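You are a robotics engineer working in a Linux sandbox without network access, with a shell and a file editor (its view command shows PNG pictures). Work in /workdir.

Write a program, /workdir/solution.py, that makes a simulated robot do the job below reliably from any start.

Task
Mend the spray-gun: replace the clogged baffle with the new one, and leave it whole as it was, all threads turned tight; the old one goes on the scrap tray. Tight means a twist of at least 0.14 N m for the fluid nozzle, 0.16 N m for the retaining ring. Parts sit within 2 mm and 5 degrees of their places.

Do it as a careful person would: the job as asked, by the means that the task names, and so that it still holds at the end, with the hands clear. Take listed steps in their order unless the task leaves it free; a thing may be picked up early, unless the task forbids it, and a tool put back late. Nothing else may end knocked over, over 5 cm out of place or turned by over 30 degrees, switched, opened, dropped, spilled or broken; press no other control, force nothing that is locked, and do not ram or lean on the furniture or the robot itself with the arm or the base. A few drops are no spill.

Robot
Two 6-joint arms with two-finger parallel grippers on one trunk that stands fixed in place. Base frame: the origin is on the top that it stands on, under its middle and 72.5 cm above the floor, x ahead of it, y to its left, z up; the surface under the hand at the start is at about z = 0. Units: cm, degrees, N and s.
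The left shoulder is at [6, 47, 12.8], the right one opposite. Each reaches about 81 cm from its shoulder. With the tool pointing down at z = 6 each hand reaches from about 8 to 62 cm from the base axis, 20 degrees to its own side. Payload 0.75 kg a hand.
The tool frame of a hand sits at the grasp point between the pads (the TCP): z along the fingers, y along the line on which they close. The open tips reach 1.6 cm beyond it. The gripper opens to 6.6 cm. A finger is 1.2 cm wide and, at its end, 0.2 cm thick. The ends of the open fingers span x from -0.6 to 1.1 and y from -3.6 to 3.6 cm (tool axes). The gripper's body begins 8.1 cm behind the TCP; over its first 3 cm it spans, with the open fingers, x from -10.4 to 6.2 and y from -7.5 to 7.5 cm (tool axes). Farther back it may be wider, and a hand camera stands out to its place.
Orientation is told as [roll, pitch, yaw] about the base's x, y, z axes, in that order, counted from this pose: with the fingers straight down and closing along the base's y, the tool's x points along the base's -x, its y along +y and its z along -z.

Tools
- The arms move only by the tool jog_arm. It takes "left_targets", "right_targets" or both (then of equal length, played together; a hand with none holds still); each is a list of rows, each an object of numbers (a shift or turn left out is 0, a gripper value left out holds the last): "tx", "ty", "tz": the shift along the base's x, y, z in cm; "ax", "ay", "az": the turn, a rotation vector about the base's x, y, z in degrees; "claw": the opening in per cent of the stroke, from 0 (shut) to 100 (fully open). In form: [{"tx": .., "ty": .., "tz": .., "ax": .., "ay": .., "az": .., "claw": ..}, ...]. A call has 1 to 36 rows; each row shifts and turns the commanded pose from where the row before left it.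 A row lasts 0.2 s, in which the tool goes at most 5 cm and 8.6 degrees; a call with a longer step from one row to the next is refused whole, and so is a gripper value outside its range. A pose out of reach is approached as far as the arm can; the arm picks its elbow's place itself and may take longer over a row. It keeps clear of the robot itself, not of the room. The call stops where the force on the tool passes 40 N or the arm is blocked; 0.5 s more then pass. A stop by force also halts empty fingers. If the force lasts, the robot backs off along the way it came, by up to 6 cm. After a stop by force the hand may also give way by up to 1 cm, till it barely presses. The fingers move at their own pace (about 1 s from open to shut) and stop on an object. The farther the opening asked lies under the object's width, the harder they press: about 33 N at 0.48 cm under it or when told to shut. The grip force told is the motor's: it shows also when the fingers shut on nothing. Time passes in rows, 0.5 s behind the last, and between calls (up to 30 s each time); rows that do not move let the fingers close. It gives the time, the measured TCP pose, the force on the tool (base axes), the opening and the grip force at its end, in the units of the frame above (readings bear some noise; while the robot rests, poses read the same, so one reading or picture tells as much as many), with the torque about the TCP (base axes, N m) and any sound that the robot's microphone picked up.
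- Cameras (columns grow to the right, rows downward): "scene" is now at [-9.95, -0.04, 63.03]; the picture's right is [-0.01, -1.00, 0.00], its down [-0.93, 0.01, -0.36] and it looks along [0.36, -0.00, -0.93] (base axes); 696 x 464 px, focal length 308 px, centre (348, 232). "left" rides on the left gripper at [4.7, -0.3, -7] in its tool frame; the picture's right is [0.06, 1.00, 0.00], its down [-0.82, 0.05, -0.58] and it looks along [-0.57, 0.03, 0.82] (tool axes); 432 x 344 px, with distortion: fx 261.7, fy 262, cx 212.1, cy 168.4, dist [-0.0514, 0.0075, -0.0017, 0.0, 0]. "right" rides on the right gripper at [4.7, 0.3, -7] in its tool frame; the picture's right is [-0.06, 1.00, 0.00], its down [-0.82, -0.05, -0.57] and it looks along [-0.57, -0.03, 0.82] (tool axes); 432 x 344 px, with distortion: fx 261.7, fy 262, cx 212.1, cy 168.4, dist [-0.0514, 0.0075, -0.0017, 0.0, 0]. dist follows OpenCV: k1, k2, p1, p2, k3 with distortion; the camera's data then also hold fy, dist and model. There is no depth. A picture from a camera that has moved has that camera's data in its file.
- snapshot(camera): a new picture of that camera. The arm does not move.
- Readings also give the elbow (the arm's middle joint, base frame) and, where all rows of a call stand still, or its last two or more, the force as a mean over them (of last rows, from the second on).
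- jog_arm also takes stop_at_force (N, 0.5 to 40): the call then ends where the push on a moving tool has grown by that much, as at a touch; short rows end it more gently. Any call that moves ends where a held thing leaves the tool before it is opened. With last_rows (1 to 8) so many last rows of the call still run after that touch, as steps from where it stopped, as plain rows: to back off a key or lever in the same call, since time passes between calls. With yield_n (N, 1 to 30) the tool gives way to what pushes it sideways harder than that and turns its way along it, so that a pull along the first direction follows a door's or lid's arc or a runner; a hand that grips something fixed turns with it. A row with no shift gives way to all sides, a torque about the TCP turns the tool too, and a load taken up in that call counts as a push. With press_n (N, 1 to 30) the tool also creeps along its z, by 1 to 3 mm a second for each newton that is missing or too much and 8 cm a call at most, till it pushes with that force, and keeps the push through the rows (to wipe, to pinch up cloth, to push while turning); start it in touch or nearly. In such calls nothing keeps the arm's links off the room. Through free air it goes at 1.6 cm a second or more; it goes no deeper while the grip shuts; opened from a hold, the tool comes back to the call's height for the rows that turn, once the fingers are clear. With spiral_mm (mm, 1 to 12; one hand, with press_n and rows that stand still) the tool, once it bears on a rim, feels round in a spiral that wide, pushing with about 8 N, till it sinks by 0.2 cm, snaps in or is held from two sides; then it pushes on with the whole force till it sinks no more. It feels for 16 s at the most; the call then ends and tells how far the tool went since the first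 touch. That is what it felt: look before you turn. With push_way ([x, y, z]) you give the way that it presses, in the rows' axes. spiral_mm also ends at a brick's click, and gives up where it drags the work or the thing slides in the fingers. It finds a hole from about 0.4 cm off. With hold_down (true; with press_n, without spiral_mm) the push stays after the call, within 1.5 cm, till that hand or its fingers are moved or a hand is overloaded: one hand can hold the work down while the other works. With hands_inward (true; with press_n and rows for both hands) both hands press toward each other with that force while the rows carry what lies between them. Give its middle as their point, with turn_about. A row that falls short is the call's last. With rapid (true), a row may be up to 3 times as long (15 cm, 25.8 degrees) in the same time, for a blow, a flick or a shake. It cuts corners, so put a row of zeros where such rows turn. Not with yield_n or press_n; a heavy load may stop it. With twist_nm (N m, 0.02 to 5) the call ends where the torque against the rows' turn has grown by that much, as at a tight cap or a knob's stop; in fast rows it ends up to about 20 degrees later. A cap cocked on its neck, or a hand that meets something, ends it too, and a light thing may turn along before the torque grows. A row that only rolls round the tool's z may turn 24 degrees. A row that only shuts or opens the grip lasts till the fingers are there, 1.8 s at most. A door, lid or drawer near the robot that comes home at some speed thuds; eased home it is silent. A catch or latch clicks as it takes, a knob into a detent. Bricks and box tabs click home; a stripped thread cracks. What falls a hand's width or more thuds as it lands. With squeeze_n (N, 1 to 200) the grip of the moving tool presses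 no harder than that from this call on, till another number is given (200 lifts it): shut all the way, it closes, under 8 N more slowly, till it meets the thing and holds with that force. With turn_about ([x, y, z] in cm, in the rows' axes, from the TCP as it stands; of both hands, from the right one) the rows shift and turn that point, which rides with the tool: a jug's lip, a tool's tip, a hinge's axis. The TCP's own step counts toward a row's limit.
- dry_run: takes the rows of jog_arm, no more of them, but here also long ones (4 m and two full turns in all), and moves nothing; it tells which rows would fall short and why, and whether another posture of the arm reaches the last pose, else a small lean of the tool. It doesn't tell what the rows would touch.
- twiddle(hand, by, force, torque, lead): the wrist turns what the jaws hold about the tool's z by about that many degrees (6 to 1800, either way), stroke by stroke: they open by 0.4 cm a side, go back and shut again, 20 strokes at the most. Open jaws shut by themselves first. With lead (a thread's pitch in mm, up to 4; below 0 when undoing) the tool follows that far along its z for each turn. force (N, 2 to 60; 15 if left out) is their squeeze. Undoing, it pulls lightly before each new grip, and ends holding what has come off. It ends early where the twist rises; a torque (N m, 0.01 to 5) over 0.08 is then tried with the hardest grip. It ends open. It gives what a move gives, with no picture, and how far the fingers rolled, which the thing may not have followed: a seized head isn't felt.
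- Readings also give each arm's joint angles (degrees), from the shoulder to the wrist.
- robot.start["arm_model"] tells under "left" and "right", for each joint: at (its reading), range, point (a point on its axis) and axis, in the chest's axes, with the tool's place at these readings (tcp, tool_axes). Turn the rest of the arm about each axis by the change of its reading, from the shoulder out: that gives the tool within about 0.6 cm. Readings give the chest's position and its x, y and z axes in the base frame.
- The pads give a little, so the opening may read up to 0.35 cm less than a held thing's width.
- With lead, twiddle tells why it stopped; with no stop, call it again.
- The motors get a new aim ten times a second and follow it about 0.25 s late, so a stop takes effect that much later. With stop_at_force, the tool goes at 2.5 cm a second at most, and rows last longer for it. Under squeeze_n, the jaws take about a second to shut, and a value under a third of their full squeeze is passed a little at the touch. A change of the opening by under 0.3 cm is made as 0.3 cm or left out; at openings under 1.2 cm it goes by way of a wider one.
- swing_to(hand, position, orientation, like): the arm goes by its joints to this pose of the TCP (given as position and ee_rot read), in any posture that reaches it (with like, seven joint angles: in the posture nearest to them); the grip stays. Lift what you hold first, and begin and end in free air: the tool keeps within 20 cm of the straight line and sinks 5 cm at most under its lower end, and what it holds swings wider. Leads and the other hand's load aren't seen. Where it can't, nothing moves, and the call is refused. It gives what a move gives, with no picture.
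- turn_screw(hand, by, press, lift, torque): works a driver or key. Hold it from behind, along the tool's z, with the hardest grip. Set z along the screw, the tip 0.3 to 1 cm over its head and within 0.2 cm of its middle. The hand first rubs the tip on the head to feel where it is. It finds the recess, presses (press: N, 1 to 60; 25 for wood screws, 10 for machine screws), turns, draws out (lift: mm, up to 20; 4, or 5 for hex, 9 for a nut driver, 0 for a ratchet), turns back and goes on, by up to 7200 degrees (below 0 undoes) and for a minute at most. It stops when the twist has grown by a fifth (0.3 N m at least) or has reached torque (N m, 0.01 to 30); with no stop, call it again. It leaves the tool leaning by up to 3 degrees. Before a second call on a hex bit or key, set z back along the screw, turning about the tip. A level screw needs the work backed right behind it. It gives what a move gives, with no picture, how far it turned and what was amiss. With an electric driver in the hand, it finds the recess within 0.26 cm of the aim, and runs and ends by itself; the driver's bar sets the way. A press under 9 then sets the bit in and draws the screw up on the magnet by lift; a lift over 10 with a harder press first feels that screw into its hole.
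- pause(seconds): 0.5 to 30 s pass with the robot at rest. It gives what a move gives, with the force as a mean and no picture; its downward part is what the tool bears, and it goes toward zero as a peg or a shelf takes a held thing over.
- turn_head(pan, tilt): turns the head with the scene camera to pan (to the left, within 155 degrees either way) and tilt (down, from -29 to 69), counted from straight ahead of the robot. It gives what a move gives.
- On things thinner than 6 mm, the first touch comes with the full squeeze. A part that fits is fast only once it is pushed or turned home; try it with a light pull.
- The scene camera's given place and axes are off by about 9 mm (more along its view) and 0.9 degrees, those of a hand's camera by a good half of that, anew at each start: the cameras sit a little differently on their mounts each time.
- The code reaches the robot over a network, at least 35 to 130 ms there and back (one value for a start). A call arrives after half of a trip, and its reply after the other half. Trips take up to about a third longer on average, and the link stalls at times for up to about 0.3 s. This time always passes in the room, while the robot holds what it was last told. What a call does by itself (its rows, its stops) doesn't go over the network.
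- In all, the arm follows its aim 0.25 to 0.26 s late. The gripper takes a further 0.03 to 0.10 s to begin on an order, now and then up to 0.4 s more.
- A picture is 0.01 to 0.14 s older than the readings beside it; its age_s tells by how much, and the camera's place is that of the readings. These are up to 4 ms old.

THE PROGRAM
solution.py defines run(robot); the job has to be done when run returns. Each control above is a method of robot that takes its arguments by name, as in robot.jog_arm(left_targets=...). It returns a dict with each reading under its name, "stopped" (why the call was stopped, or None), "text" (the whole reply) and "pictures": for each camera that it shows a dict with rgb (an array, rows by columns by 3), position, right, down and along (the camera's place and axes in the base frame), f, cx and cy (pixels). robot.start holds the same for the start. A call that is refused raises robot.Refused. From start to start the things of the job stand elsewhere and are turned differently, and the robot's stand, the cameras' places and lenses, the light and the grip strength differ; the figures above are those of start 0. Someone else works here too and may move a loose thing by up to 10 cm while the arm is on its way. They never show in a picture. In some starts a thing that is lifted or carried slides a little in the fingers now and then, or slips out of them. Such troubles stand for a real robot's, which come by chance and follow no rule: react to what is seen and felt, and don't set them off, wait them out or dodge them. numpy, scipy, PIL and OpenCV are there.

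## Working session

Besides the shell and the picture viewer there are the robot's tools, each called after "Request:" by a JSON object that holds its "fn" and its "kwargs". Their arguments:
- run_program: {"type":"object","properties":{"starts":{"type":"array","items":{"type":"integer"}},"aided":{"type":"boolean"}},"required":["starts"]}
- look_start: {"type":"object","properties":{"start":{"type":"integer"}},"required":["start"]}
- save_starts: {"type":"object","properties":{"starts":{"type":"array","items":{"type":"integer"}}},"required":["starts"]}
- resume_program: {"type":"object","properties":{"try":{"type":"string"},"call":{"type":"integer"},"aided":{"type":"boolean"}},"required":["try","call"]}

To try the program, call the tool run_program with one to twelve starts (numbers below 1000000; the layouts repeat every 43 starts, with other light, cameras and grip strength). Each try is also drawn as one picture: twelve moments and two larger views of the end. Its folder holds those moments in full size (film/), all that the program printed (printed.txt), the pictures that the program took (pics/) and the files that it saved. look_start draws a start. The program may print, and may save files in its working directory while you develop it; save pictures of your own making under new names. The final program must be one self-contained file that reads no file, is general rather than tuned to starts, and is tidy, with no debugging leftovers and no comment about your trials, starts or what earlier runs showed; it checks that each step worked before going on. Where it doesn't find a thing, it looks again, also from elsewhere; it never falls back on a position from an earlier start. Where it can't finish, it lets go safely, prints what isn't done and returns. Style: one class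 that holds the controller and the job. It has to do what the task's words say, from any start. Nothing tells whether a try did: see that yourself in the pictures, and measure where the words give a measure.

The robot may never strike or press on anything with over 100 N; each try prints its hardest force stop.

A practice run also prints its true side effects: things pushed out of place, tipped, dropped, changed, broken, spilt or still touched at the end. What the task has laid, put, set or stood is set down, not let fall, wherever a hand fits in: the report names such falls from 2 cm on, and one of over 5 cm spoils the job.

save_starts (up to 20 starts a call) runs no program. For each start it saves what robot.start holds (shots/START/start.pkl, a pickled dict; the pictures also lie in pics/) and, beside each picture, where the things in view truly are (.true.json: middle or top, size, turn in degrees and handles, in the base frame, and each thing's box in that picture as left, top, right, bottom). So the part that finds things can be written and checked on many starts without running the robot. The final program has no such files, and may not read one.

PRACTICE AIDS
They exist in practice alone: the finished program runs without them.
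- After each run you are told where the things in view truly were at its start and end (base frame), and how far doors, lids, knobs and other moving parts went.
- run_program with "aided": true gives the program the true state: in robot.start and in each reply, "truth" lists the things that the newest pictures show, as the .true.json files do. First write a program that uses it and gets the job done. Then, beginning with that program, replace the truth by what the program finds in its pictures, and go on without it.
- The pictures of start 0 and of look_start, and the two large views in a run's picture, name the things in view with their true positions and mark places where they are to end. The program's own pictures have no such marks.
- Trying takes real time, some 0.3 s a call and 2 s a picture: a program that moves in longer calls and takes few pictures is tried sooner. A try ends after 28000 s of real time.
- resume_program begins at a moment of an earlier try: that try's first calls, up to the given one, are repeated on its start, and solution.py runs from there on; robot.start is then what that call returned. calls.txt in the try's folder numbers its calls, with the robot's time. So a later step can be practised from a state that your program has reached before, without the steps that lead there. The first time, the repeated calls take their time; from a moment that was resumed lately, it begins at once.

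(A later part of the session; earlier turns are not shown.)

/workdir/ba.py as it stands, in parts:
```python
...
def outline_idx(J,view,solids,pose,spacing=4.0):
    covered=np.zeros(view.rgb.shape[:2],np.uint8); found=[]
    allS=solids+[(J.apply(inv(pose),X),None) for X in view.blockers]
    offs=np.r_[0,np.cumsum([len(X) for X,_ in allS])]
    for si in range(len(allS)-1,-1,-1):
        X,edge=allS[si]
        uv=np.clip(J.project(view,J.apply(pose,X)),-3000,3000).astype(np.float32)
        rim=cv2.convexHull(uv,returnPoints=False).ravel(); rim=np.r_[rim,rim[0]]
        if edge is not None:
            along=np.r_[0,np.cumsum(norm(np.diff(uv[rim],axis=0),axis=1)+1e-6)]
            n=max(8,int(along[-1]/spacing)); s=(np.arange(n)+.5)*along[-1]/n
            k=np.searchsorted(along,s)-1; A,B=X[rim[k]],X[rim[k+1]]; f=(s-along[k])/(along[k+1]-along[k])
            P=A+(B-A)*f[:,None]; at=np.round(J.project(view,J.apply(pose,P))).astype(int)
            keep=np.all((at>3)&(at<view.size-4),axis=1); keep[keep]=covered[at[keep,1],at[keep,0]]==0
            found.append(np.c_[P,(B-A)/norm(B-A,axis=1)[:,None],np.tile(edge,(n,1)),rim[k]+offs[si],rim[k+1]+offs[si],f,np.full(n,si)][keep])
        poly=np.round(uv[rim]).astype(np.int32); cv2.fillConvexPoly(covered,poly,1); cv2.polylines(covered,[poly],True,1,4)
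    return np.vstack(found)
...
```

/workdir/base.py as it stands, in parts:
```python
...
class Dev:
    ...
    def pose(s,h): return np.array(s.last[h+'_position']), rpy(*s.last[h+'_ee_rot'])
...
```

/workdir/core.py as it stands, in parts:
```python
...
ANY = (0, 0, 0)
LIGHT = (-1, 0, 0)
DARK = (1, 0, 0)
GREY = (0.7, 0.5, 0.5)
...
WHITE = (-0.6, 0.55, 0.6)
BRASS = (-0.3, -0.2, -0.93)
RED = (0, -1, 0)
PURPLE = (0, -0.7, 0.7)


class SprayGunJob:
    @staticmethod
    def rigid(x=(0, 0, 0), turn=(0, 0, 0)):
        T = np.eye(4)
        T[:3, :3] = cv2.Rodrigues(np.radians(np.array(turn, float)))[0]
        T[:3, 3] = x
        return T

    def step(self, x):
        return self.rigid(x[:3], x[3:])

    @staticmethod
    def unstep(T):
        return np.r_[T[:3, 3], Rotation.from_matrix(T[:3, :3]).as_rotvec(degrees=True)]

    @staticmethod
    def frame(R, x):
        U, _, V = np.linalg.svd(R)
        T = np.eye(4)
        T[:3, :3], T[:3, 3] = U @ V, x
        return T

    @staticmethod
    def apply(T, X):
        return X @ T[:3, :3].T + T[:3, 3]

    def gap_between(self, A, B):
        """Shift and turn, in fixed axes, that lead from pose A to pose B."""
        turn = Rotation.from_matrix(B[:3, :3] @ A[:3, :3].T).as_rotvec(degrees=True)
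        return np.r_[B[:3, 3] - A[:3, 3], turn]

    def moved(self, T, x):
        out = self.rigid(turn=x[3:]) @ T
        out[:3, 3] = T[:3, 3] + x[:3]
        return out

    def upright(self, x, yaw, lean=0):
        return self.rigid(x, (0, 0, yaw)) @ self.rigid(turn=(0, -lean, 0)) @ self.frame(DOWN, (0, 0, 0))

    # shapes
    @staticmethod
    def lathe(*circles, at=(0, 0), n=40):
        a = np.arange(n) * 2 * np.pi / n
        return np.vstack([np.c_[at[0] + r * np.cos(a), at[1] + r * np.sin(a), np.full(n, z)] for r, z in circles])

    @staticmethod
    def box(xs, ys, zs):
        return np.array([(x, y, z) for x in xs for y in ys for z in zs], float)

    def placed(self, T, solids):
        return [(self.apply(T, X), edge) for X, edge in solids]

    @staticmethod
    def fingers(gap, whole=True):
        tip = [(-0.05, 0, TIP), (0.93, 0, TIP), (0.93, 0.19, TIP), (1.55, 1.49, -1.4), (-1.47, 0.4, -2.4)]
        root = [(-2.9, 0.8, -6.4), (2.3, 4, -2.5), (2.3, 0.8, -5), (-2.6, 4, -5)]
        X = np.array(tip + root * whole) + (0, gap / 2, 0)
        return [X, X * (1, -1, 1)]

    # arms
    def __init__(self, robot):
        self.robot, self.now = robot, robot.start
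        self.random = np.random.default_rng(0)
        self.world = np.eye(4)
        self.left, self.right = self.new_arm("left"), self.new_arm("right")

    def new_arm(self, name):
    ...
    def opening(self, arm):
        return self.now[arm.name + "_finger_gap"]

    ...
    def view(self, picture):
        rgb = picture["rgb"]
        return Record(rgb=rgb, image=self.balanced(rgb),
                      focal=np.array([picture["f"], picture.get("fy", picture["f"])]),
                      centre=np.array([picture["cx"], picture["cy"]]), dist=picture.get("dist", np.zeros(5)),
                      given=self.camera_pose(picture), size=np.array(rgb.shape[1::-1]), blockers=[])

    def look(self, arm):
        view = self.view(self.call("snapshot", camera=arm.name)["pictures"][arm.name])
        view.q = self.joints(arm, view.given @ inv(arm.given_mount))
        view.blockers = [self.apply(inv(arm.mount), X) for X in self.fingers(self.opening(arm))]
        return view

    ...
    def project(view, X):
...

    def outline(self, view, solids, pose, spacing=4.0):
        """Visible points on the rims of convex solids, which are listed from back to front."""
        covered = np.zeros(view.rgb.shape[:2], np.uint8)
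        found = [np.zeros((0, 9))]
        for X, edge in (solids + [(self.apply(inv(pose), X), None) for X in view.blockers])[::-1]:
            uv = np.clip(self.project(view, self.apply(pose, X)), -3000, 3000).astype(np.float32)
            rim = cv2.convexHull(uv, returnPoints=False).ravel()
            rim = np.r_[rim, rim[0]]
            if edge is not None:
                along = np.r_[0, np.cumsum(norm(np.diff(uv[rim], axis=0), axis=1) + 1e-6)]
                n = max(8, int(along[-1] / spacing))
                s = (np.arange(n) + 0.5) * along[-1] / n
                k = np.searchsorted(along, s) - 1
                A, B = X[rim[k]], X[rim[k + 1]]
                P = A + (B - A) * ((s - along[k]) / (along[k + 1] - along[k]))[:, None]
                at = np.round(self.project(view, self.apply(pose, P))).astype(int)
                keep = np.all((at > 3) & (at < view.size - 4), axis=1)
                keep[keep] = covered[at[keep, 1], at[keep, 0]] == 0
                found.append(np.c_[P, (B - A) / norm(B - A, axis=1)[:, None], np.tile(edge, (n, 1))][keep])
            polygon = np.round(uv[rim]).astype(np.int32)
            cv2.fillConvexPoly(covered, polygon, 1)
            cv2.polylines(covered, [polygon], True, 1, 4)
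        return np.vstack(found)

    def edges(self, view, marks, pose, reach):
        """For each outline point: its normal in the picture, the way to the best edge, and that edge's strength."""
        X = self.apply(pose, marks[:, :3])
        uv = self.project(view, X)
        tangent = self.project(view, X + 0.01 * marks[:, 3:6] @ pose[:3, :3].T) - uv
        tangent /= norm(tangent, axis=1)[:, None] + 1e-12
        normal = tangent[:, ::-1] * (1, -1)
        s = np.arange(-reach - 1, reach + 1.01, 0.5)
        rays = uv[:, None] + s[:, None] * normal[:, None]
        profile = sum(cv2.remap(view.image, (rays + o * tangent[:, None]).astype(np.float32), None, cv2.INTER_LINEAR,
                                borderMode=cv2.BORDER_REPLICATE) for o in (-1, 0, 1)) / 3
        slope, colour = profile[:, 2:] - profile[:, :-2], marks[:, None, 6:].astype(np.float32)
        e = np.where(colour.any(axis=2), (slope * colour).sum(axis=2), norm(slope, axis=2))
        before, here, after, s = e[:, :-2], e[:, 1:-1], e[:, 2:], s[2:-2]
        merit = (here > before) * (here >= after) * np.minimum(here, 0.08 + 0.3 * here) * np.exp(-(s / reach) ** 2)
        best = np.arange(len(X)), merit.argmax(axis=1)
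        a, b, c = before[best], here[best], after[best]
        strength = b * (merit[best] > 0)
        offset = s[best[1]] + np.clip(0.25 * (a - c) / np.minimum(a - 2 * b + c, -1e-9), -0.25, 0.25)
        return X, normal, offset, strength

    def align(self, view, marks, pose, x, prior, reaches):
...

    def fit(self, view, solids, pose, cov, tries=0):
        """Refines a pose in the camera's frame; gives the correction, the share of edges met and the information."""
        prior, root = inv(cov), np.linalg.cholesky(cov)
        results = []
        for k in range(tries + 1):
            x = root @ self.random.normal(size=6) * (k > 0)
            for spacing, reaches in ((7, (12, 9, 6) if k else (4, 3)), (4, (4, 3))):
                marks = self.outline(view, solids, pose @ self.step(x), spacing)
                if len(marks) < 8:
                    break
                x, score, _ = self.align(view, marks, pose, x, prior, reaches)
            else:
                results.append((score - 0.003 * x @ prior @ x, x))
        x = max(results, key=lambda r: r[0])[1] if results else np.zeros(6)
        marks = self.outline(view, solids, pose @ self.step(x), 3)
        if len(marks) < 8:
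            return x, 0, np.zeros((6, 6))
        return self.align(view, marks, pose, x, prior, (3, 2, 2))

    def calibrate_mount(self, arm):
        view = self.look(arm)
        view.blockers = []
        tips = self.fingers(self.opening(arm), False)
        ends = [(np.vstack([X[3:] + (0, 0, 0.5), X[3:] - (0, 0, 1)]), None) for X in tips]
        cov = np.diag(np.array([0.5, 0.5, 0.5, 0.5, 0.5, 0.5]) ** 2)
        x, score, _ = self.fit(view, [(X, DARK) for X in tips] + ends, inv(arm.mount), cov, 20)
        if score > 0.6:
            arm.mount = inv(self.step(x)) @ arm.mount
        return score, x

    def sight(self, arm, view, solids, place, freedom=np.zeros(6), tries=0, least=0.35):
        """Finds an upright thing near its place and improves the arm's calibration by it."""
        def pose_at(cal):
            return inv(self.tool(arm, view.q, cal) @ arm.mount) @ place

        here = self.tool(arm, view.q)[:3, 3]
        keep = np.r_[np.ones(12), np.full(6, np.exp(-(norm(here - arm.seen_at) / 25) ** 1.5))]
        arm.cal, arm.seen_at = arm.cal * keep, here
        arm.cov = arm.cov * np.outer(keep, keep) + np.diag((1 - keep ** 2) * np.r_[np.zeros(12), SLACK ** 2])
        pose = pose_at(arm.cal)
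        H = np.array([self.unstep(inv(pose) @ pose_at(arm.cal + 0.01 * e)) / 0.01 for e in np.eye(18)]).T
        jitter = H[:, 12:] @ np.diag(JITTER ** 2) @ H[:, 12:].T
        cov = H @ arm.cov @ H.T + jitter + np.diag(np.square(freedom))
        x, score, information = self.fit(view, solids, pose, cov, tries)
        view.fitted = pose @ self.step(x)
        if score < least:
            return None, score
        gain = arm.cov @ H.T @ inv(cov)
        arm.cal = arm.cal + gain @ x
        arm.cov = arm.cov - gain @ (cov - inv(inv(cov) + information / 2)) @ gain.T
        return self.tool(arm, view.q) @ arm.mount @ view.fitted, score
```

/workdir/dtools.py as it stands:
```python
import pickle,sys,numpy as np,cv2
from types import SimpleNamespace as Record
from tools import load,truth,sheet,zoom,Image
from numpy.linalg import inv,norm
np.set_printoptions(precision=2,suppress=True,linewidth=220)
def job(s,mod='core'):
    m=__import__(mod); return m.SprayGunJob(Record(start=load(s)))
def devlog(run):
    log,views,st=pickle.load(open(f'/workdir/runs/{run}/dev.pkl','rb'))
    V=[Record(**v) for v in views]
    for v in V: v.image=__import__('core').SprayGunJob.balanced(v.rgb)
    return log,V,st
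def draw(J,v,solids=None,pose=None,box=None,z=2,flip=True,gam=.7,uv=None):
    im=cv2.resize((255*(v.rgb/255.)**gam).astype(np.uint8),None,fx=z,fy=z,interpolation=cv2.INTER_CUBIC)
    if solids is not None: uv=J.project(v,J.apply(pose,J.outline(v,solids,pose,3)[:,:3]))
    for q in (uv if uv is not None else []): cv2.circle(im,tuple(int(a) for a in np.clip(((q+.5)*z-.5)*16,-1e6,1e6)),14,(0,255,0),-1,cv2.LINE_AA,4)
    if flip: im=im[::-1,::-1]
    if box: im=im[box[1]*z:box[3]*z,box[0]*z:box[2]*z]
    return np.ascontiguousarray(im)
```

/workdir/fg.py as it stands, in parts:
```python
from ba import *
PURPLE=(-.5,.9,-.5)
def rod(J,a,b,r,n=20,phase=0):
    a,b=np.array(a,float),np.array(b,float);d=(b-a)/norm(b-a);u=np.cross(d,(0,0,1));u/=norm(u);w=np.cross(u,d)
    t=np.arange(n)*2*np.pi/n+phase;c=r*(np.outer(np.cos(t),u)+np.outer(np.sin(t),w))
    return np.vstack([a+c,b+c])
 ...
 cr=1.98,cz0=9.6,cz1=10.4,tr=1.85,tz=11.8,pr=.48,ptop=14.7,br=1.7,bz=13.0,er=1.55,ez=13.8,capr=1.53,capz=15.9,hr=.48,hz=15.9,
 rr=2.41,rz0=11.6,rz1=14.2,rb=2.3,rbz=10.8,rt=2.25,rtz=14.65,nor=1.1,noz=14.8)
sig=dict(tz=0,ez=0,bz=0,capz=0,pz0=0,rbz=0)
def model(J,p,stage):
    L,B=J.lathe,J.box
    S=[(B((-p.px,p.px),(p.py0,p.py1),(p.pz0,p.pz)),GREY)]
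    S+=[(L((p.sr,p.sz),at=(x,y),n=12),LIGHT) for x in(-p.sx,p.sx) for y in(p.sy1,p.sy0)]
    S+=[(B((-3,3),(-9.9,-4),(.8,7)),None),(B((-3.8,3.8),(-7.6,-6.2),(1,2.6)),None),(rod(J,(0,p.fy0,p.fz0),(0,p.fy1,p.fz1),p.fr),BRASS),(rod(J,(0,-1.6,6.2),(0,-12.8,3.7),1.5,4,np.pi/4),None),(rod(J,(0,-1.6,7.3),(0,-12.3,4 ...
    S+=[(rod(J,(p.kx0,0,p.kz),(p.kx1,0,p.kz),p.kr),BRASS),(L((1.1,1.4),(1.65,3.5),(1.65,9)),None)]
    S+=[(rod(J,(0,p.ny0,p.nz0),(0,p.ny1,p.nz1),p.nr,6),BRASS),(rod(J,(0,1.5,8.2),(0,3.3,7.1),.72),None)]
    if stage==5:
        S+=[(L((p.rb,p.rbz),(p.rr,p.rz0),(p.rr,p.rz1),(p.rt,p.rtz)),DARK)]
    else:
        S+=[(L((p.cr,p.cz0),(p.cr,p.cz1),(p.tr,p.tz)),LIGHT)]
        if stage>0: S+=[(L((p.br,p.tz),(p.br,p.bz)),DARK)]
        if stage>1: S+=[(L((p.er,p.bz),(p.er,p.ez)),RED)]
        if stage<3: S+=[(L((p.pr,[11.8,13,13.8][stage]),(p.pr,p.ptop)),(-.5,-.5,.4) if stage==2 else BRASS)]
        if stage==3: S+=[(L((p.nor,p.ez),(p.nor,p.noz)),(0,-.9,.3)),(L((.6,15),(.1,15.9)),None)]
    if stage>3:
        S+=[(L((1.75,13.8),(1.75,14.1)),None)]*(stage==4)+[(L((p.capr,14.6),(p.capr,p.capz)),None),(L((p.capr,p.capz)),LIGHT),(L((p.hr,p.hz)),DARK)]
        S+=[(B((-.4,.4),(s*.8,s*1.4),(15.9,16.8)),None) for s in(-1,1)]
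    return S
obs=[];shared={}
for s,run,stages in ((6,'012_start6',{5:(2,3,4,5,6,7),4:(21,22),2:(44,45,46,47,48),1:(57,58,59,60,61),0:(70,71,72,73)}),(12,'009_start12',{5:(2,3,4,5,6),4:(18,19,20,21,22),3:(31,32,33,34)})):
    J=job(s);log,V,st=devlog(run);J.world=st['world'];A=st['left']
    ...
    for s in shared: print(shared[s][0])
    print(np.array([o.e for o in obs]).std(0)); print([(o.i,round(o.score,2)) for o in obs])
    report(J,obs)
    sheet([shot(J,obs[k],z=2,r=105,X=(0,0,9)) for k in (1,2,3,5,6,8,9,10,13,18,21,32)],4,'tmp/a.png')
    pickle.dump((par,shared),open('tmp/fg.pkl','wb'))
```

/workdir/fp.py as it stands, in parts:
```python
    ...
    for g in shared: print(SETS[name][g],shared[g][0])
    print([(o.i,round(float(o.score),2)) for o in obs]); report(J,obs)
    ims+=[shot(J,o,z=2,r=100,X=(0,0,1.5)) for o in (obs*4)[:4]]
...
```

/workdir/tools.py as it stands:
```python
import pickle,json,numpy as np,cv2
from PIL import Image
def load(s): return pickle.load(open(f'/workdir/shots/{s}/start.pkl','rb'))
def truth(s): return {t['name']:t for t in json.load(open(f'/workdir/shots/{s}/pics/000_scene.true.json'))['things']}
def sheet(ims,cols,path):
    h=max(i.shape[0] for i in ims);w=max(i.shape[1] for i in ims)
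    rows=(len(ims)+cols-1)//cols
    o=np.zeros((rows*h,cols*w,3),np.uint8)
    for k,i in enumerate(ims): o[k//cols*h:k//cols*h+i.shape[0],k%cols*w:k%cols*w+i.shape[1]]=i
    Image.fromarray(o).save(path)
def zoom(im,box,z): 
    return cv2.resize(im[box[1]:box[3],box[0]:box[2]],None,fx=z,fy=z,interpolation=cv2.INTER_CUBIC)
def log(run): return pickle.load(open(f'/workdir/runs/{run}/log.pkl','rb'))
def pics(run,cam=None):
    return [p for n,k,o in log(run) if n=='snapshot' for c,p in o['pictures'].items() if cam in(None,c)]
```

View /workdir/tmp/a.png

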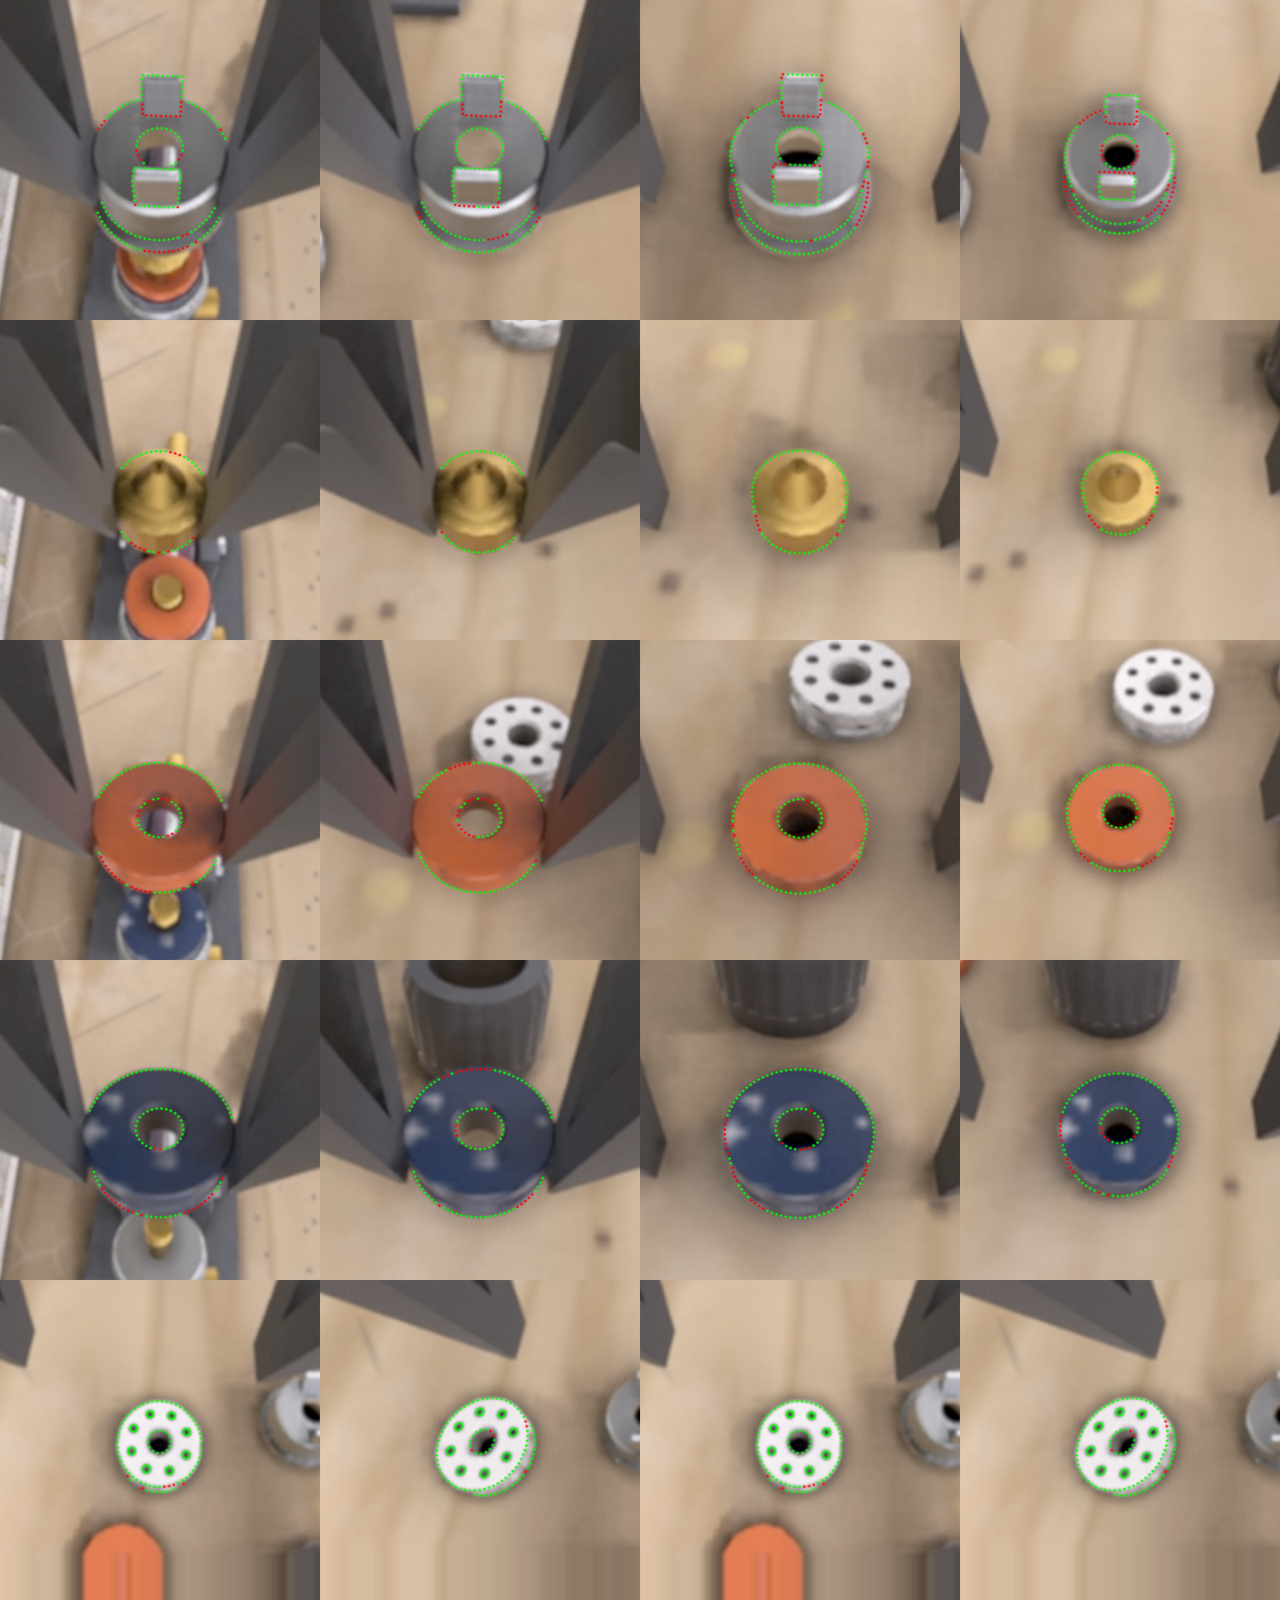

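```bash
cd /workdir && python3 - <<'E'
s=open('fg.py').read()
s=s.replace("PURPLE=(-.5,.9,-.5)\n","")
s=s.replace("(-.5,-.5,.4) if stage==2 else BRASS","(-.3,.8,-.5) if stage==2 else BRASS").replace("(0,-.9,.3))","(-.3,.7,-.65))")
s=s.replace("(L((p.cr,p.cz0),(p.cr,p.cz1),(p.tr,p.tz)),LIGHT)","(L((p.cr,p.cz0),(p.cr,p.cz1)),None),(L((p.cr,p.cz1),(p.tr,p.tz)),LIGHT)")
s=s.replace("(rod(J,(0,1.5,8.2),(0,3.3,7.1),.72),None)","(rod(J,(0,1.5,p.uz0),(0,3.5,p.uz1),p.ur),LIGHT)").replace("nor=1.1,noz=14.8","nor=1.1,noz=14.9,uz0=8.1,uz1=6.9,ur=.72")
s=s.replace("(L((p.br,p.tz),(p.br,p.bz)),DARK)","(L((p.br,p.tz),(p.br,p.bz)),(.7,0,.7))")
s=s.replace("sig=dict(tz=0,","sig=dict(br=.005,er=.005,cz0=0,tz=0,")
s=s.replace("{5:(2,3,4,5,6,7),4:(21,22),2:(44,45,46,47,48),1:(57,58,59,60,61),0:(70,71,72,73)}","{5:(2,3,4,5,6,7),4:(21,22),2:(44,46,47,48),1:(57,59,60,61),0:(70,72)}").replace("for k in (1,2,3,5,6,8,9,10,13,18,21,32)","for k in (1,3,6,8,9,12,16,28)")
s=s.replace("print([(o.i,round(o.score,2))","print([(o.i,round(float(o.score),2))")
open('fg.py','w').write(s)
E
python3 fg.py | grep -v "^(., [1-4])"; ls runs/012_start4 runs/*/*.pkl
```

```text
10 score 0.5246461613987369
8 score 0.5424808841074666
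6 score 0.5542237210088105
4 score 0.5646585120473482
px=5.001, py1=4.400, py0=-13.500, pz=0.800, pz0=0.000, sx=3.810, sy1=3.150, sy0=-12.300, sz=0.900, sr=0.490, kx0=-1.700, kx1=-3.300, kz=6.000, kr=0.750, ny0=3.550, nz0=6.950, ny1=4.550, nz1=6.300, nr=1.050, fy0=-13.200, fz0=3.450, fy1=-16.000, fz1=2.700, fr=0.700, cr=1.980, cz0=9.600, cz1=10.400, tr=1.850, tz=11.800, pr=0.480, ptop=14.700, br=1.700, bz=13.000, er=1.550, ez=13.800, capr=1.530, capz=15.900, hr=0.480, hz=15.900, rr=2.410, rz0=11.600, rz1=14.200, rb=2.300, rbz=10.800, rt=2.250, rtz=14.650, nor=1.100, noz=14.900, uz0=8.100, uz1=6.900, ur=0.720
6 score 0.660099603217916
6 score 0.6690913129875471
4 score 0.6788538247528988
4 score 0.680787146583739
3 score 0.6846063917341453
3 score 0.6845811567387163
2 score 0.6847102763088472
2 score 0.6842125602368591
2 score 0.6846494559152004
px=5.031, py1=4.510, py0=-13.564, pz=0.627, pz0=0.000, sx=3.840, sy1=3.214, sy0=-12.314, sz=0.817, sr=0.525, kx0=-1.702, kx1=-2.999, kz=5.903, kr=0.762, ny0=3.607, nz0=6.835, ny1=4.573, nz1=6.244, nr=0.966, fy0=-13.165, fz0=3.158, fy1=-15.383, fz1=2.731, fr=0.768, cr=2.056, cz0=9.600, cz1=10.734, tr=1.891, tz=11.800, pr=0.496, ptop=14.706, br=1.711, bz=13.000, er=1.559, ez=13.800, capr=1.534, capz=15.900, hr=0.481, hz=15.974, rr=2.248, rz0=11.612, rz1=13.905, rb=2.229, rbz=10.800, rt=2.149, rtz=14.775, nor=1.044, noz=15.261, uz0=8.443, uz1=6.882, ur=0.757
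[ 0.46  0.29 -0.4  -2.82  0.12 -0.67 -1.13  0.06  0.1   0.29  0.14 -0.38 -0.01  0.03  0.02  0.15 -0.13 -0.01]
[ 0.22 -0.32  0.46 -1.77  1.12  1.22 -0.14  0.07  0.13  0.18  0.18 -0.73  0.01  0.01 -0.    0.28  0.03 -0.02]
[0.04 0.07 0.06 0.16 0.12 0.07]
[(2, 0.72), (3, 0.7), (4, 0.62), (5, 0.59), (6, 0.68), (7, 0.73), (21, 0.73), (22, 0.68), (44, 0.66), (46, 0.73), (47, 0.65), (48, 0.63), (57, 0.64), (59, 0.7), (60, 0.62), (61, 0.61), (70, 0.64), (72, 0.65), (2, 0.78), (3, 0.76), (4, 0.74), (5, 0.7), (6, 0.75), (18, 0.79), (19, 0.7), (20, 0.63), (21, 0.7), (22, 0.77), (31, 0.67), (32, 0.66), (33, 0.59), (34, 0.69)]
(0, 0) 262 hit 0.66 off -0.04 [0.04 0.04 0.06] [0.02 0.01 0.01]
(0, 7) 8 hit 0.77 off -0.42 [-0.03 -0.02 -0.1 ] [0.02 0.   0.  ]
(0, 10) 29 hit 0.90 off 0.13 [-0.07 -0.06 -0.15] [0.05 0.01 0.02]
(0, 12) 30 hit 0.81 off 0.11 [-0.09 -0.05 -0.15] [0.05 0.02 0.03]
(0, 13) 69 hit 0.79 off 0.13 [-0.12  0.02  0.03] [0.04 0.02 0.05]
(0, 15) 125 hit 0.53 off 0.07 [-0.1   0.02  0.02] [0.04 0.02 0.05]
(0, 16) 72 hit 0.31 off -0.29 [-0.02 -0.04 -0.11] [0.04 0.03 0.03]
(1, 0) 497 hit 0.63 off -0.03 [0.04 0.04 0.06] [0.02 0.01 0.01]
(1, 7) 19 hit 0.80 off -0.23 [-0.03 -0.01 -0.09] [0.02 0.01 0.01]
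(1, 10) 63 hit 0.87 off 0.07 [-0.07 -0.07 -0.16] [0.04 0.01 0.02]
(1, 12) 42 hit 0.75 off 0.07 [-0.08 -0.05 -0.15] [0.06 0.02 0.03]
(1, 13) 137 hit 0.82 off 0.07 [-0.11  0.01  0.01] [0.03 0.02 0.05]
(1, 15) 170 hit 0.51 off 0.11 [-0.1   0.02  0.03] [0.04 0.03 0.06]
(1, 16) 272 hit 0.59 off 0.06 [0.11 0.02 0.04] [0.06 0.02 0.02]
(1, 17) 132 hit 0.41 off 0.41 [-0.07 -0.05 -0.16] [0.06 0.03 0.05]
(2, 0) 492 hit 0.64 off -0.05 [0.04 0.04 0.06] [0.02 0.01 0.01]
(2, 7) 19 hit 0.82 off -0.20 [-0.04 -0.02 -0.1 ] [0.02 0.   0.01]
(2, 10) 62 hit 0.86 off -0.07 [-0.07 -0.06 -0.16] [0.04 0.01 0.02]
(2, 12) 39 hit 0.72 off -0.06 [-0.08 -0.05 -0.14] [0.05 0.02 0.03]
(2, 13) 129 hit 0.83 off 0.02 [-0.11  0.01  0.01] [0.03 0.02 0.05]
(2, 15) 166 hit 0.45 off 0.06 [-0.1   0.02  0.03] [0.04 0.03 0.06]
(2, 16) 148 hit 0.74 off 0.22 [ 0.13 -0.01  0.03] [0.05 0.03 0.02]
(2, 17) 256 hit 0.64 off 0.15 [-0.01 -0.17 -0.08] [0.05 0.04 0.04]
(2, 18) 106 hit 0.68 off -0.10 [-0.06  0.1  -0.06] [0.06 0.03 0.03]
(3, 0) 384 hit 0.77 off -0.10 [0.05 0.05 0.06] [0.03 0.01 0.01]
(3, 7) 41 hit 0.86 off 0.10 [-0.06  0.   -0.12] [0.08 0.06 0.01]
(3, 10) 44 hit 0.77 off -0.04 [-0.09 -0.08 -0.17] [0.06 0.01 0.02]
(3, 12) 64 hit 0.64 off 0.01 [-0.04 -0.05 -0.14] [0.09 0.02 0.04]
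(3, 13) 117 hit 0.59 off -0.10 [-0.12  0.01  0.03] [0.04 0.03 0.07]
(3, 15) 150 hit 0.41 off -0.22 [-0.11  0.01  0.03] [0.05 0.03 0.05]
(3, 16) 134 hit 0.70 off 0.32 [0.19 0.01 0.03] [0.07 0.03 0.02]
(3, 17) 156 hit 0.80 off -0.03 [-0.01 -0.2  -0.11] [0.07 0.05 0.05]
(3, 18) 170 hit 0.34 off 0.07 [-0.08  0.06 -0.09] [0.1  0.06 0.05]
(4, 0) 698 hit 0.70 off -0.01 [0.05 0.05 0.06] [0.03 0.01 0.01]
(4, 7) 62 hit 0.82 off 0.09 [-0.06 -0.   -0.11] [0.07 0.05 0.02]
(4, 10) 82 hit 0.82 off -0.02 [-0.08 -0.08 -0.17] [0.05 0.01 0.02]
(4, 12) 77 hit 0.71 off 0.03 [-0.05 -0.05 -0.14] [0.09 0.02 0.04]
(4, 13) 189 hit 0.68 off 0.02 [-0.12  0.01  0.02] [0.04 0.03 0.07]
(4, 15) 258 hit 0.44 off 0.01 [-0.11  0.02  0.04] [0.05 0.03 0.07]
(4, 16) 183 hit 0.76 off -0.05 [0.18 0.01 0.03] [0.07 0.02 0.02]
(4, 17) 46 hit 0.90 off -0.21 [-0.03 -0.21 -0.13] [0.04 0.04 0.03]
(4, 20) 327 hit 0.77 off -0.02 [-0.17  0.01  0.01] [0.07 0.02 0.03]
(4, 21) 99 hit 0.84 off 0.15 [ 0.21 -0.04 -0.09] [0.06 0.01 0.03]
(5, 0) 1325 hit 0.70 off 0.03 [0.04 0.04 0.06] [0.02 0.01 0.01]
(5, 7) 65 hit 0.84 off -0.12 [-0.04 -0.02 -0.11] [0.04 0.01 0.01]
(5, 10) 137 hit 0.86 off 0.02 [-0.08 -0.07 -0.16] [0.03 0.01 0.02]
(5, 12) 158 hit 0.73 off -0.06 [-0.08 -0.06 -0.15] [0.07 0.02 0.03]
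(5, 13) 237 hit 0.86 off -0.06 [-0.12  0.01  0.02] [0.04 0.03 0.07]
(5, 14) 719 hit 0.51 off -0.00 [0.1  0.02 0.03] [0.05 0.02 0.04]
(5, 16) 446 hit 0.76 off 0.01 [-0.21 -0.   -0.  ] [0.08 0.01 0.02]
(5, 17) 121 hit 0.92 off -0.11 [ 0.22 -0.04 -0.07] [0.07 0.02 0.03]
runs/003_start0/log.pkl
runs/004_start0/log.pkl
runs/005_start0/log.pkl
runs/006_start0/log.pkl
runs/007_start0/log.pkl
runs/007_start0/rec.pkl
runs/007_start1/log.pkl
runs/007_start1/rec.pkl
runs/007_start12/log.pkl
runs/007_start12/rec.pkl
runs/007_start4/log.pkl
runs/007_start4/rec.pkl
runs/008_start0/log.pkl
runs/008_start0/rec.pkl
runs/008_start1/log.pkl
runs/008_start1/rec.pkl
runs/008_start12/log.pkl
runs/008_start12/rec.pkl
runs/008_start4/log.pkl
runs/008_start4/rec.pkl
runs/009_start12/dev.pkl
runs/010_start1/dev.pkl
runs/011_start0/dev.pkl
runs/011_start1/dev.pkl
runs/011_start12/dev.pkl
runs/011_start6/dev.pkl
runs/012_start4/dev.pkl
runs/012_start6/dev.pkl

runs/012_start4:
calls.txt
dev.pkl
film
film.png
log.txt
pics
printed.txt
solution.py
```

View /workdir/tmp/a.png

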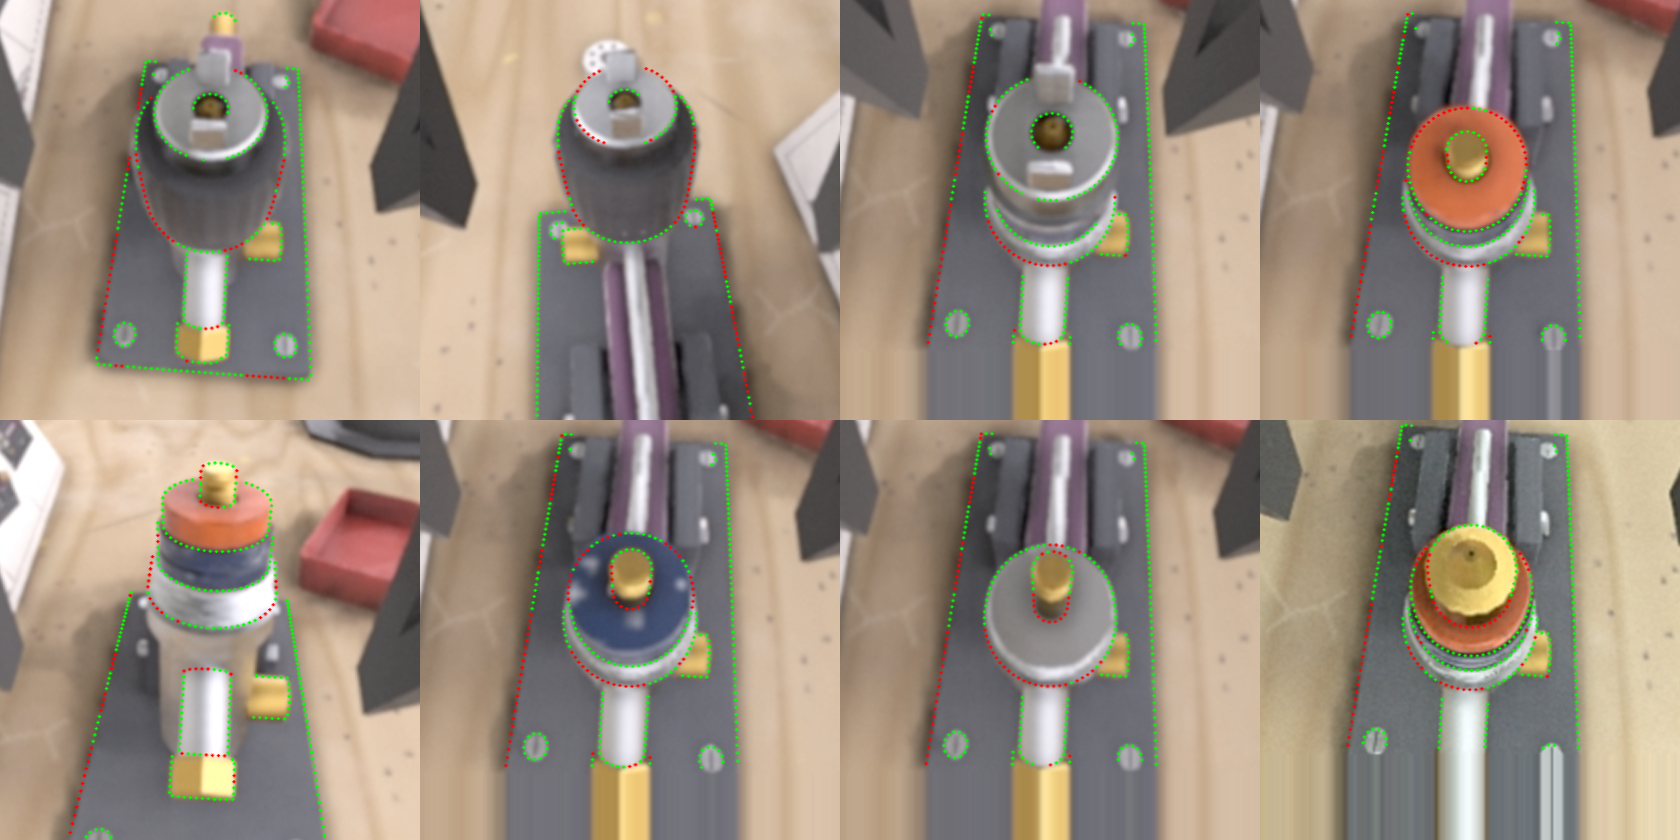

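```bash
cd /workdir && python3 - <<'E'
s=open('core.py').read()
s=s.replace('''PURPLE = (0, -0.7, 0.7)

''','''PURPLE = (0, -0.7, 0.7)

# Sizes; the height of a part's foot on the gun; the height of the TCP over that foot in a grasp.
PARTS = {
    "retaining ring": Record(width=4.75, height=3.9, seat=10.8, entry=16.0, grasp=2.5, pitch=0.2, tight=0.16),
    "air cap": Record(width=3.06, height=3.0, seat=13.8, entry=15.3, grasp=2.45, pitch=0),
    "fluid nozzle": Record(width=2.16, height=2.1, seat=13.8, entry=14.7, grasp=1.95, pitch=0.13, tight=0.14),
    "seal ring": Record(width=3.1, height=0.8, seat=13.0, entry=14.7, grasp=1.82, pitch=0),
    "clogged baffle": Record(width=3.4, height=1.2, seat=11.8, entry=14.7, grasp=1.9, pitch=0),
    "new baffle": Record(width=3.4, height=1.2, seat=11.8, entry=14.7, grasp=1.9, pitch=0),
}
RING, CAP, NOZZLE, SEAL, OLD, NEW = PARTS

''')
s=s.replace('''    def placed(self, T, solids):''','''    @staticmethod
    def rod(a, b, r, n=20, phase=0):
        a, b = np.array(a, float), np.array(b, float)
        side = np.cross(b - a, (0, 0, 1)) / norm((b - a)[:2])
        t = np.arange(n) * 2 * np.pi / n + phase
        rim = r * (np.outer(np.cos(t), side) + np.outer(np.sin(t), np.cross(side, b - a) / norm(b - a)))
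        return np.vstack([a + rim, b + rim])

    def shape(self, name):
        """A part as convex solids, each with the look of its outline against the table."""
        lathe = self.lathe
        if name == RING:
            return [(lathe((2.28, 0), (2.37, 0.9), (2.37, 3.14), (2.16, 3.87)), GREY), (lathe((1.53, 3.9)), ANY)]
        if name == CAP:
            horns = [(self.box((-0.43, 0.43), (0.98 * s, 1.31 * s), (2, 3)), ANY) for s in (-1, 1)]
            return [(lathe((1.74, 0), (1.74, 0.38)), ANY), (lathe((1.55, 0.4), (1.55, 1.95)), ANY),
                    (lathe((0.5, 2.1)), ANY)] + horns
        if name == NOZZLE:
            return [(lathe((1.075, 0), (1.075, 1.08)), BRASS), (lathe((0.6, 1.3), (0.1, 2.1)), None)]
        if name == SEAL:
            return [(lathe((1.56, 0), (1.56, 0.77)), RED), (lathe((0.53, 0.73)), ANY)]
        if name == OLD:
            return [(lathe((1.7, 0), (1.7, 1.19)), GREY), (lathe((0.55, 1.15)), ANY)]
        holes = [(lathe((0.16, 1.2), at=at, n=12), DARK) for at in lathe((1.2, 0), n=8)]
        return [(lathe((1.71, 0), (1.71, 1.2)), WHITE), (lathe((1.71, 1.2)), LIGHT), (lathe((0.52, 1.2)), DARK)] + holes

    def gun(self):
        """The gun with the parts that are on it. Those that sit loosely on the post only hide what is behind them."""
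        lathe, box, rod, on = self.lathe, self.box, self.rod, self.fitted
        solids = [(box((-5.03, 5.03), (-13.56, 4.51), (0, 0.63)), GREY)]
        solids += [(lathe((0.525, 0.82), at=(x, y), n=12), LIGHT) for x in (-3.84, 3.84) for y in (3.21, -12.31)]
        solids += [(box((-3, 3), (-9.9, -4), (0.8, 7)), None), (box((-3.8, 3.8), (-7.6, -6.2), (1, 2.6)), None),
                   (rod((0, -13.17, 3.16), (0, -15.38, 2.73), 0.77), BRASS),
                   (rod((0, -1.6, 6.5), (0, -12.8, 3.9), 1.7, 4, np.pi / 4), None),
                   (rod((-1.7, 0, 5.9), (-3, 0, 5.9), 0.76), BRASS), (lathe((1.1, 1.4), (1.65, 3.5), (1.65, 9)), None),
                   (rod((0, 3.61, 6.83), (0, 4.57, 6.24), 0.97, 6), BRASS),
                   (rod((0, 1.5, 8.44), (0, 3.5, 6.88), 0.757), LIGHT), (lathe((2.05, 9.6), (2.05, 10.7)), None)]
        if RING in on:
            solids += [(lathe((2.25, 10.8), (2.27, 13.9), (2.15, 14.75)), DARK)]
        else:
            top = 13.8 if SEAL in on else 13.0 if on else 11.8
            solids += [(lathe((2.055, 10.73), (1.89, 11.8)), LIGHT)]
            solids += [(lathe((1.75, 11.8), (1.75, 13)), None)] * bool(on)
            solids += [(lathe((1.6, 13), (1.6, 13.8)), None)] * (SEAL in on)
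            if NOZZLE in on:
                solids += [(lathe((1.08, 13.8), (1.08, 14.9)), ANY), (lathe((0.6, 15.1), (0.1, 15.9)), None)]
            else:
                solids += [(lathe((0.495, top), (0.495, 14.7)), (-0.3, 0.8, -0.5) if SEAL in on else BRASS)]
            solids += [(lathe((1.78, 13.8), (1.78, 14.2)), None)] * (CAP in on)
        if CAP in on:
            solids += [(lathe((1.53, 14.6), (1.53, 15.9)), None), (lathe((1.534, 15.9)), LIGHT), (lathe((0.48, 15.97)), DARK)]
            solids += [(box((-0.43, 0.43), (0.9 * s, 1.35 * s), (15.9, 16.8)), None) for s in (-1, 1)]
        return solids

    def placed(self, T, solids):''')
s=s.replace('''        self.world = np.eye(4)
''','''        self.world = np.eye(4)
        self.fitted = [OLD, SEAL, NOZZLE, CAP, RING]
''')
a=s.index('    def outline(');b=s.index('    def edges(')
s=s[:a]+'''    def cover(self, view, mask, X, margin=4):
        """Paints a convex solid, given in the camera's frame, and tells the corners of its outline."""
        uv = np.clip(self.project(view, X), -3000, 3000).astype(np.float32)
        rim = cv2.convexHull(uv, returnPoints=False).ravel()
        polygon = np.round(uv[rim]).astype(np.int32)
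        cv2.fillConvexPoly(mask, polygon, 1)
        cv2.polylines(mask, [polygon], True, 1, margin)
        return np.r_[rim, rim[0]], uv

    def block(self, view, solids, margin=5):
        for X in solids:
            self.cover(view, view.blocked, X, margin)

    def outline(self, view, solids, pose, spacing=4.0, blocked=True):
        """Visible points on the rims of convex solids, which are listed from back to front."""
        covered = view.blocked * np.uint8(blocked)
        found = [np.zeros((0, 9))]
        for X, edge in solids[::-1]:
            hidden = covered.copy()
            rim, uv = self.cover(view, covered, self.apply(pose, X))
            if edge is not None:
                along = np.r_[0, np.cumsum(norm(np.diff(uv[rim], axis=0), axis=1) + 1e-6)]
                n = max(8, int(along[-1] / spacing))
                s = (np.arange(n) + 0.5) * along[-1] / n
                k = np.searchsorted(along, s) - 1
                A, B = X[rim[k]], X[rim[k + 1]]
                P = A + (B - A) * ((s - along[k]) / (along[k + 1] - along[k]))[:, None]
                at = np.round(self.project(view, self.apply(pose, P))).astype(int)
                keep = np.all((at > 3) & (at < view.size - 4), axis=1)
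                keep[keep] = hidden[at[keep, 1], at[keep, 0]] == 0
                found.append(np.c_[P, (B - A) / norm(B - A, axis=1)[:, None], np.tile(edge, (n, 1))][keep])
        return np.vstack(found)

    def normals(self, view, marks, pose):
        X = self.apply(pose, marks[:, :3])
        uv = self.project(view, X)
        tangent = self.project(view, X + 0.01 * marks[:, 3:6] @ pose[:3, :3].T) - uv
        tangent /= norm(tangent, axis=1)[:, None] + 1e-12
        return X, uv, tangent, tangent[:, ::-1] * (1, -1)

'''+s[b:]
s=s.replace('''strength."""
        X = self.apply(pose, marks[:, :3])
        uv = self.project(view, X)
        tangent = self.project(view, X + 0.01 * marks[:, 3:6] @ pose[:3, :3].T) - uv
        tangent /= norm(tangent, axis=1)[:, None] + 1e-12
        normal = tangent[:, ::-1] * (1, -1)
''','''strength."""
        X, uv, tangent, normal = self.normals(view, marks, pose)
''')
a=s.index('    def fit(');b=s.index('    def calibrate_mount(')
s=s[:a]+'''    def guesses(self, view, solids, pose, cov, count):
        """Draws many corrections of a pose and keeps those that lay most of the outline on edges."""
        marks = self.outline(view, solids, pose, 7, blocked=False)
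        if len(marks) < 8:
            return []
        _, uv, _, normal = self.normals(view, marks, pose)
        flow = np.array([self.normals(view, marks, pose @ self.step(0.01 * e))[1] - uv for e in np.eye(6)]) / 0.01
        draws = 1.3 * self.random.normal(size=(250, 200, 6)) @ np.linalg.cholesky(cov).T
        slopes = np.array([cv2.Sobel(view.image, -1, *way, scale=1 / 8) for way in ((1, 0), (0, 1))])
        slopes[:, view.blocked > 0] = 0
        total = np.zeros(draws.shape[:2])
        for i, colour in enumerate(marks[:, 6:].astype(np.float32)):
            at = (uv[i] + draws @ flow[:, i]).astype(np.float32)
            low = np.clip(at.min(axis=(0, 1)) - 3, 0, view.size - 8).astype(int)
            high = np.clip(at.max(axis=(0, 1)) + 4, low + 8, view.size).astype(int)
            slope = np.tensordot(normal[i].astype(np.float32), slopes[:, low[1]:high[1], low[0]:high[0]], 1)
            strength = slope @ colour if colour.any() else norm(slope, axis=2)
            strength = cv2.dilate(np.clip(strength / 0.05 - 0.25, 0, 1), np.ones((4, 4)))
            total += cv2.remap(strength, at - np.float32(low), None, cv2.INTER_LINEAR)
        best = draws.reshape(-1, 6)[np.argsort(-total.ravel())[:400]]
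        shifts, kept = np.tensordot(best, flow, 1), []
        while len(best) and len(kept) < count:
            kept.append(best[0])
            apart = norm(shifts - shifts[0], axis=2).mean(axis=1) > 2.5
            best, shifts = best[apart], shifts[apart]
        return kept

    def fit(self, view, solids, pose, cov, count=5):
        """Refines a pose in the camera's frame; gives the correction, the share of edges met and the information."""
        prior, results = inv(cov), [(np.zeros(6), 0, np.zeros((6, 6)))]
        for x in [np.zeros(6)] + self.guesses(view, solids, pose, cov, count):
            for spacing, reaches in ((6, (6, 4)), (3, (4, 3, 2, 2))):
                marks = self.outline(view, solids, pose @ self.step(x), spacing)
                if len(marks) < 8:
                    break
                x, score, information = self.align(view, marks, pose, x, prior, reaches)
            else:
                results.append((x, score, information))
        return max(results, key=lambda r: r[1] - 0.003 * r[0] @ prior @ r[0])

'''+s[b:]
s=s.replace("size=np.array(rgb.shape[1::-1]), blockers=[])","size=np.array(rgb.shape[1::-1]),\n                      blocked=np.zeros(rgb.shape[:2], np.uint8))")
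s=s.replace("        view.blockers = [self.apply(inv(arm.mount), X) for X in self.fingers(self.opening(arm))]\n","        self.block(view, [self.apply(inv(arm.mount), X) for X in self.fingers(self.opening(arm))])\n")
s=s.replace("        view.blockers = []\n","        view.blocked[:] = 0\n").replace("inv(arm.mount), cov, 20)","inv(arm.mount), cov, 10)").replace("freedom=np.zeros(6), tries=0,","freedom=np.zeros(6), tries=5,")
open('core.py','w').write(s)
s=open('dtools.py').read()
s=s.replace("    return log,V,st","""    J=job(0)
    for v in V:
        if not hasattr(v,'blocked'): v.blocked=np.zeros(v.rgb.shape[:2],np.uint8); J.block(v,v.blockers)
    return log,V,st""")
open('dtools.py','w').write(s)
s=open('ba.py').read()
s=s.replace("covered=np.zeros(view.rgb.shape[:2],np.uint8); found=[]","covered=view.blocked.copy(); found=[]").replace("allS=solids+[(J.apply(inv(pose),X),None) for X in view.blockers]","allS=solids")
open('ba.py','w').write(s)
E
cat > t2.py <<'E'
from dtools import *
import time
ims=[]
for s,run in ((4,'012_start4'),(6,'012_start6'),(12,'009_start12'),(1,'010_start1')):
    log,V,st=devlog(run)
    for trial in range(2):
        J=job(s);J.world=J.rigid((trial*1.5,-trial*1.5,0))@st['world'];A=J.left;A.mount=V[2].mount
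        out=[]
        for v in V[2:7]:
            t=time.time();P,sc=J.sight(A,v,J.gun(),np.eye(4),tries=12);out.append((round(float(sc),2),round(time.time()-t,1)))
            if s==4 and trial==0 and len(ims)<4: ims.append(draw(J,v,J.gun(),v.fitted,z=1))
        print(s,out,A.cal[:12])
sheet(ims,4,'tmp/a.png')
E
python3 t2.py
```

```text
4 [(0.8, 0.6), (0.78, 0.5), (0.71, 0.4), (0.79, 0.4), (0.78, 0.5)] [ 0.53  0.04 -0.43 -0.11 -1.56  3.93 -0.92  0.34  0.02  0.12  0.15 -0.27]
4 [(0.8, 0.7), (0.78, 0.5), (0.71, 0.4), (0.79, 0.4), (0.78, 0.5)] [ 0.76  0.13 -0.5  -0.22 -1.66  4.11 -2.31  1.96  0.04  0.1   0.2  -0.21]
6 [(0.71, 0.7), (0.7, 0.5), (0.58, 0.4), (0.6, 0.4), (0.68, 0.6)] [ 0.19  0.38 -1.06 -2.87  1.01 -2.15 -1.28 -0.24 -0.04  0.03  0.09  0.85]
6 [(0.72, 0.7), (0.7, 0.5), (0.58, 0.4), (0.59, 0.4), (0.68, 0.6)] [ 0.34  0.41 -1.1  -2.81  1.08 -2.26 -2.65  1.27 -0.04  0.04  0.04  1.12]
12 [(0.78, 0.7), (0.76, 0.6), (0.75, 0.5), (0.7, 0.4), (0.75, 0.6)] [ 0.26 -0.01 -0.11 -2.05  1.26  1.68 -0.28  0.24  0.04  0.14  0.15 -1.03]
12 [(0.78, 0.7), (0.76, 0.6), (0.74, 0.5), (0.7, 0.4), (0.75, 0.6)] [ 0.4  -0.09 -0.03 -2.06  1.33  1.73 -1.63  1.73  0.03  0.1   0.14 -0.95]Traceback (most recent call last):
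  File "/workdir/t2.py", line 7, in <module>
    J=job(s);J.world=J.rigid((trial*1.5,-trial*1.5,0))@st['world'];A=J.left;A.mount=V[2].mount
                                                                                    ~^^^
IndexError: list index out of range
```

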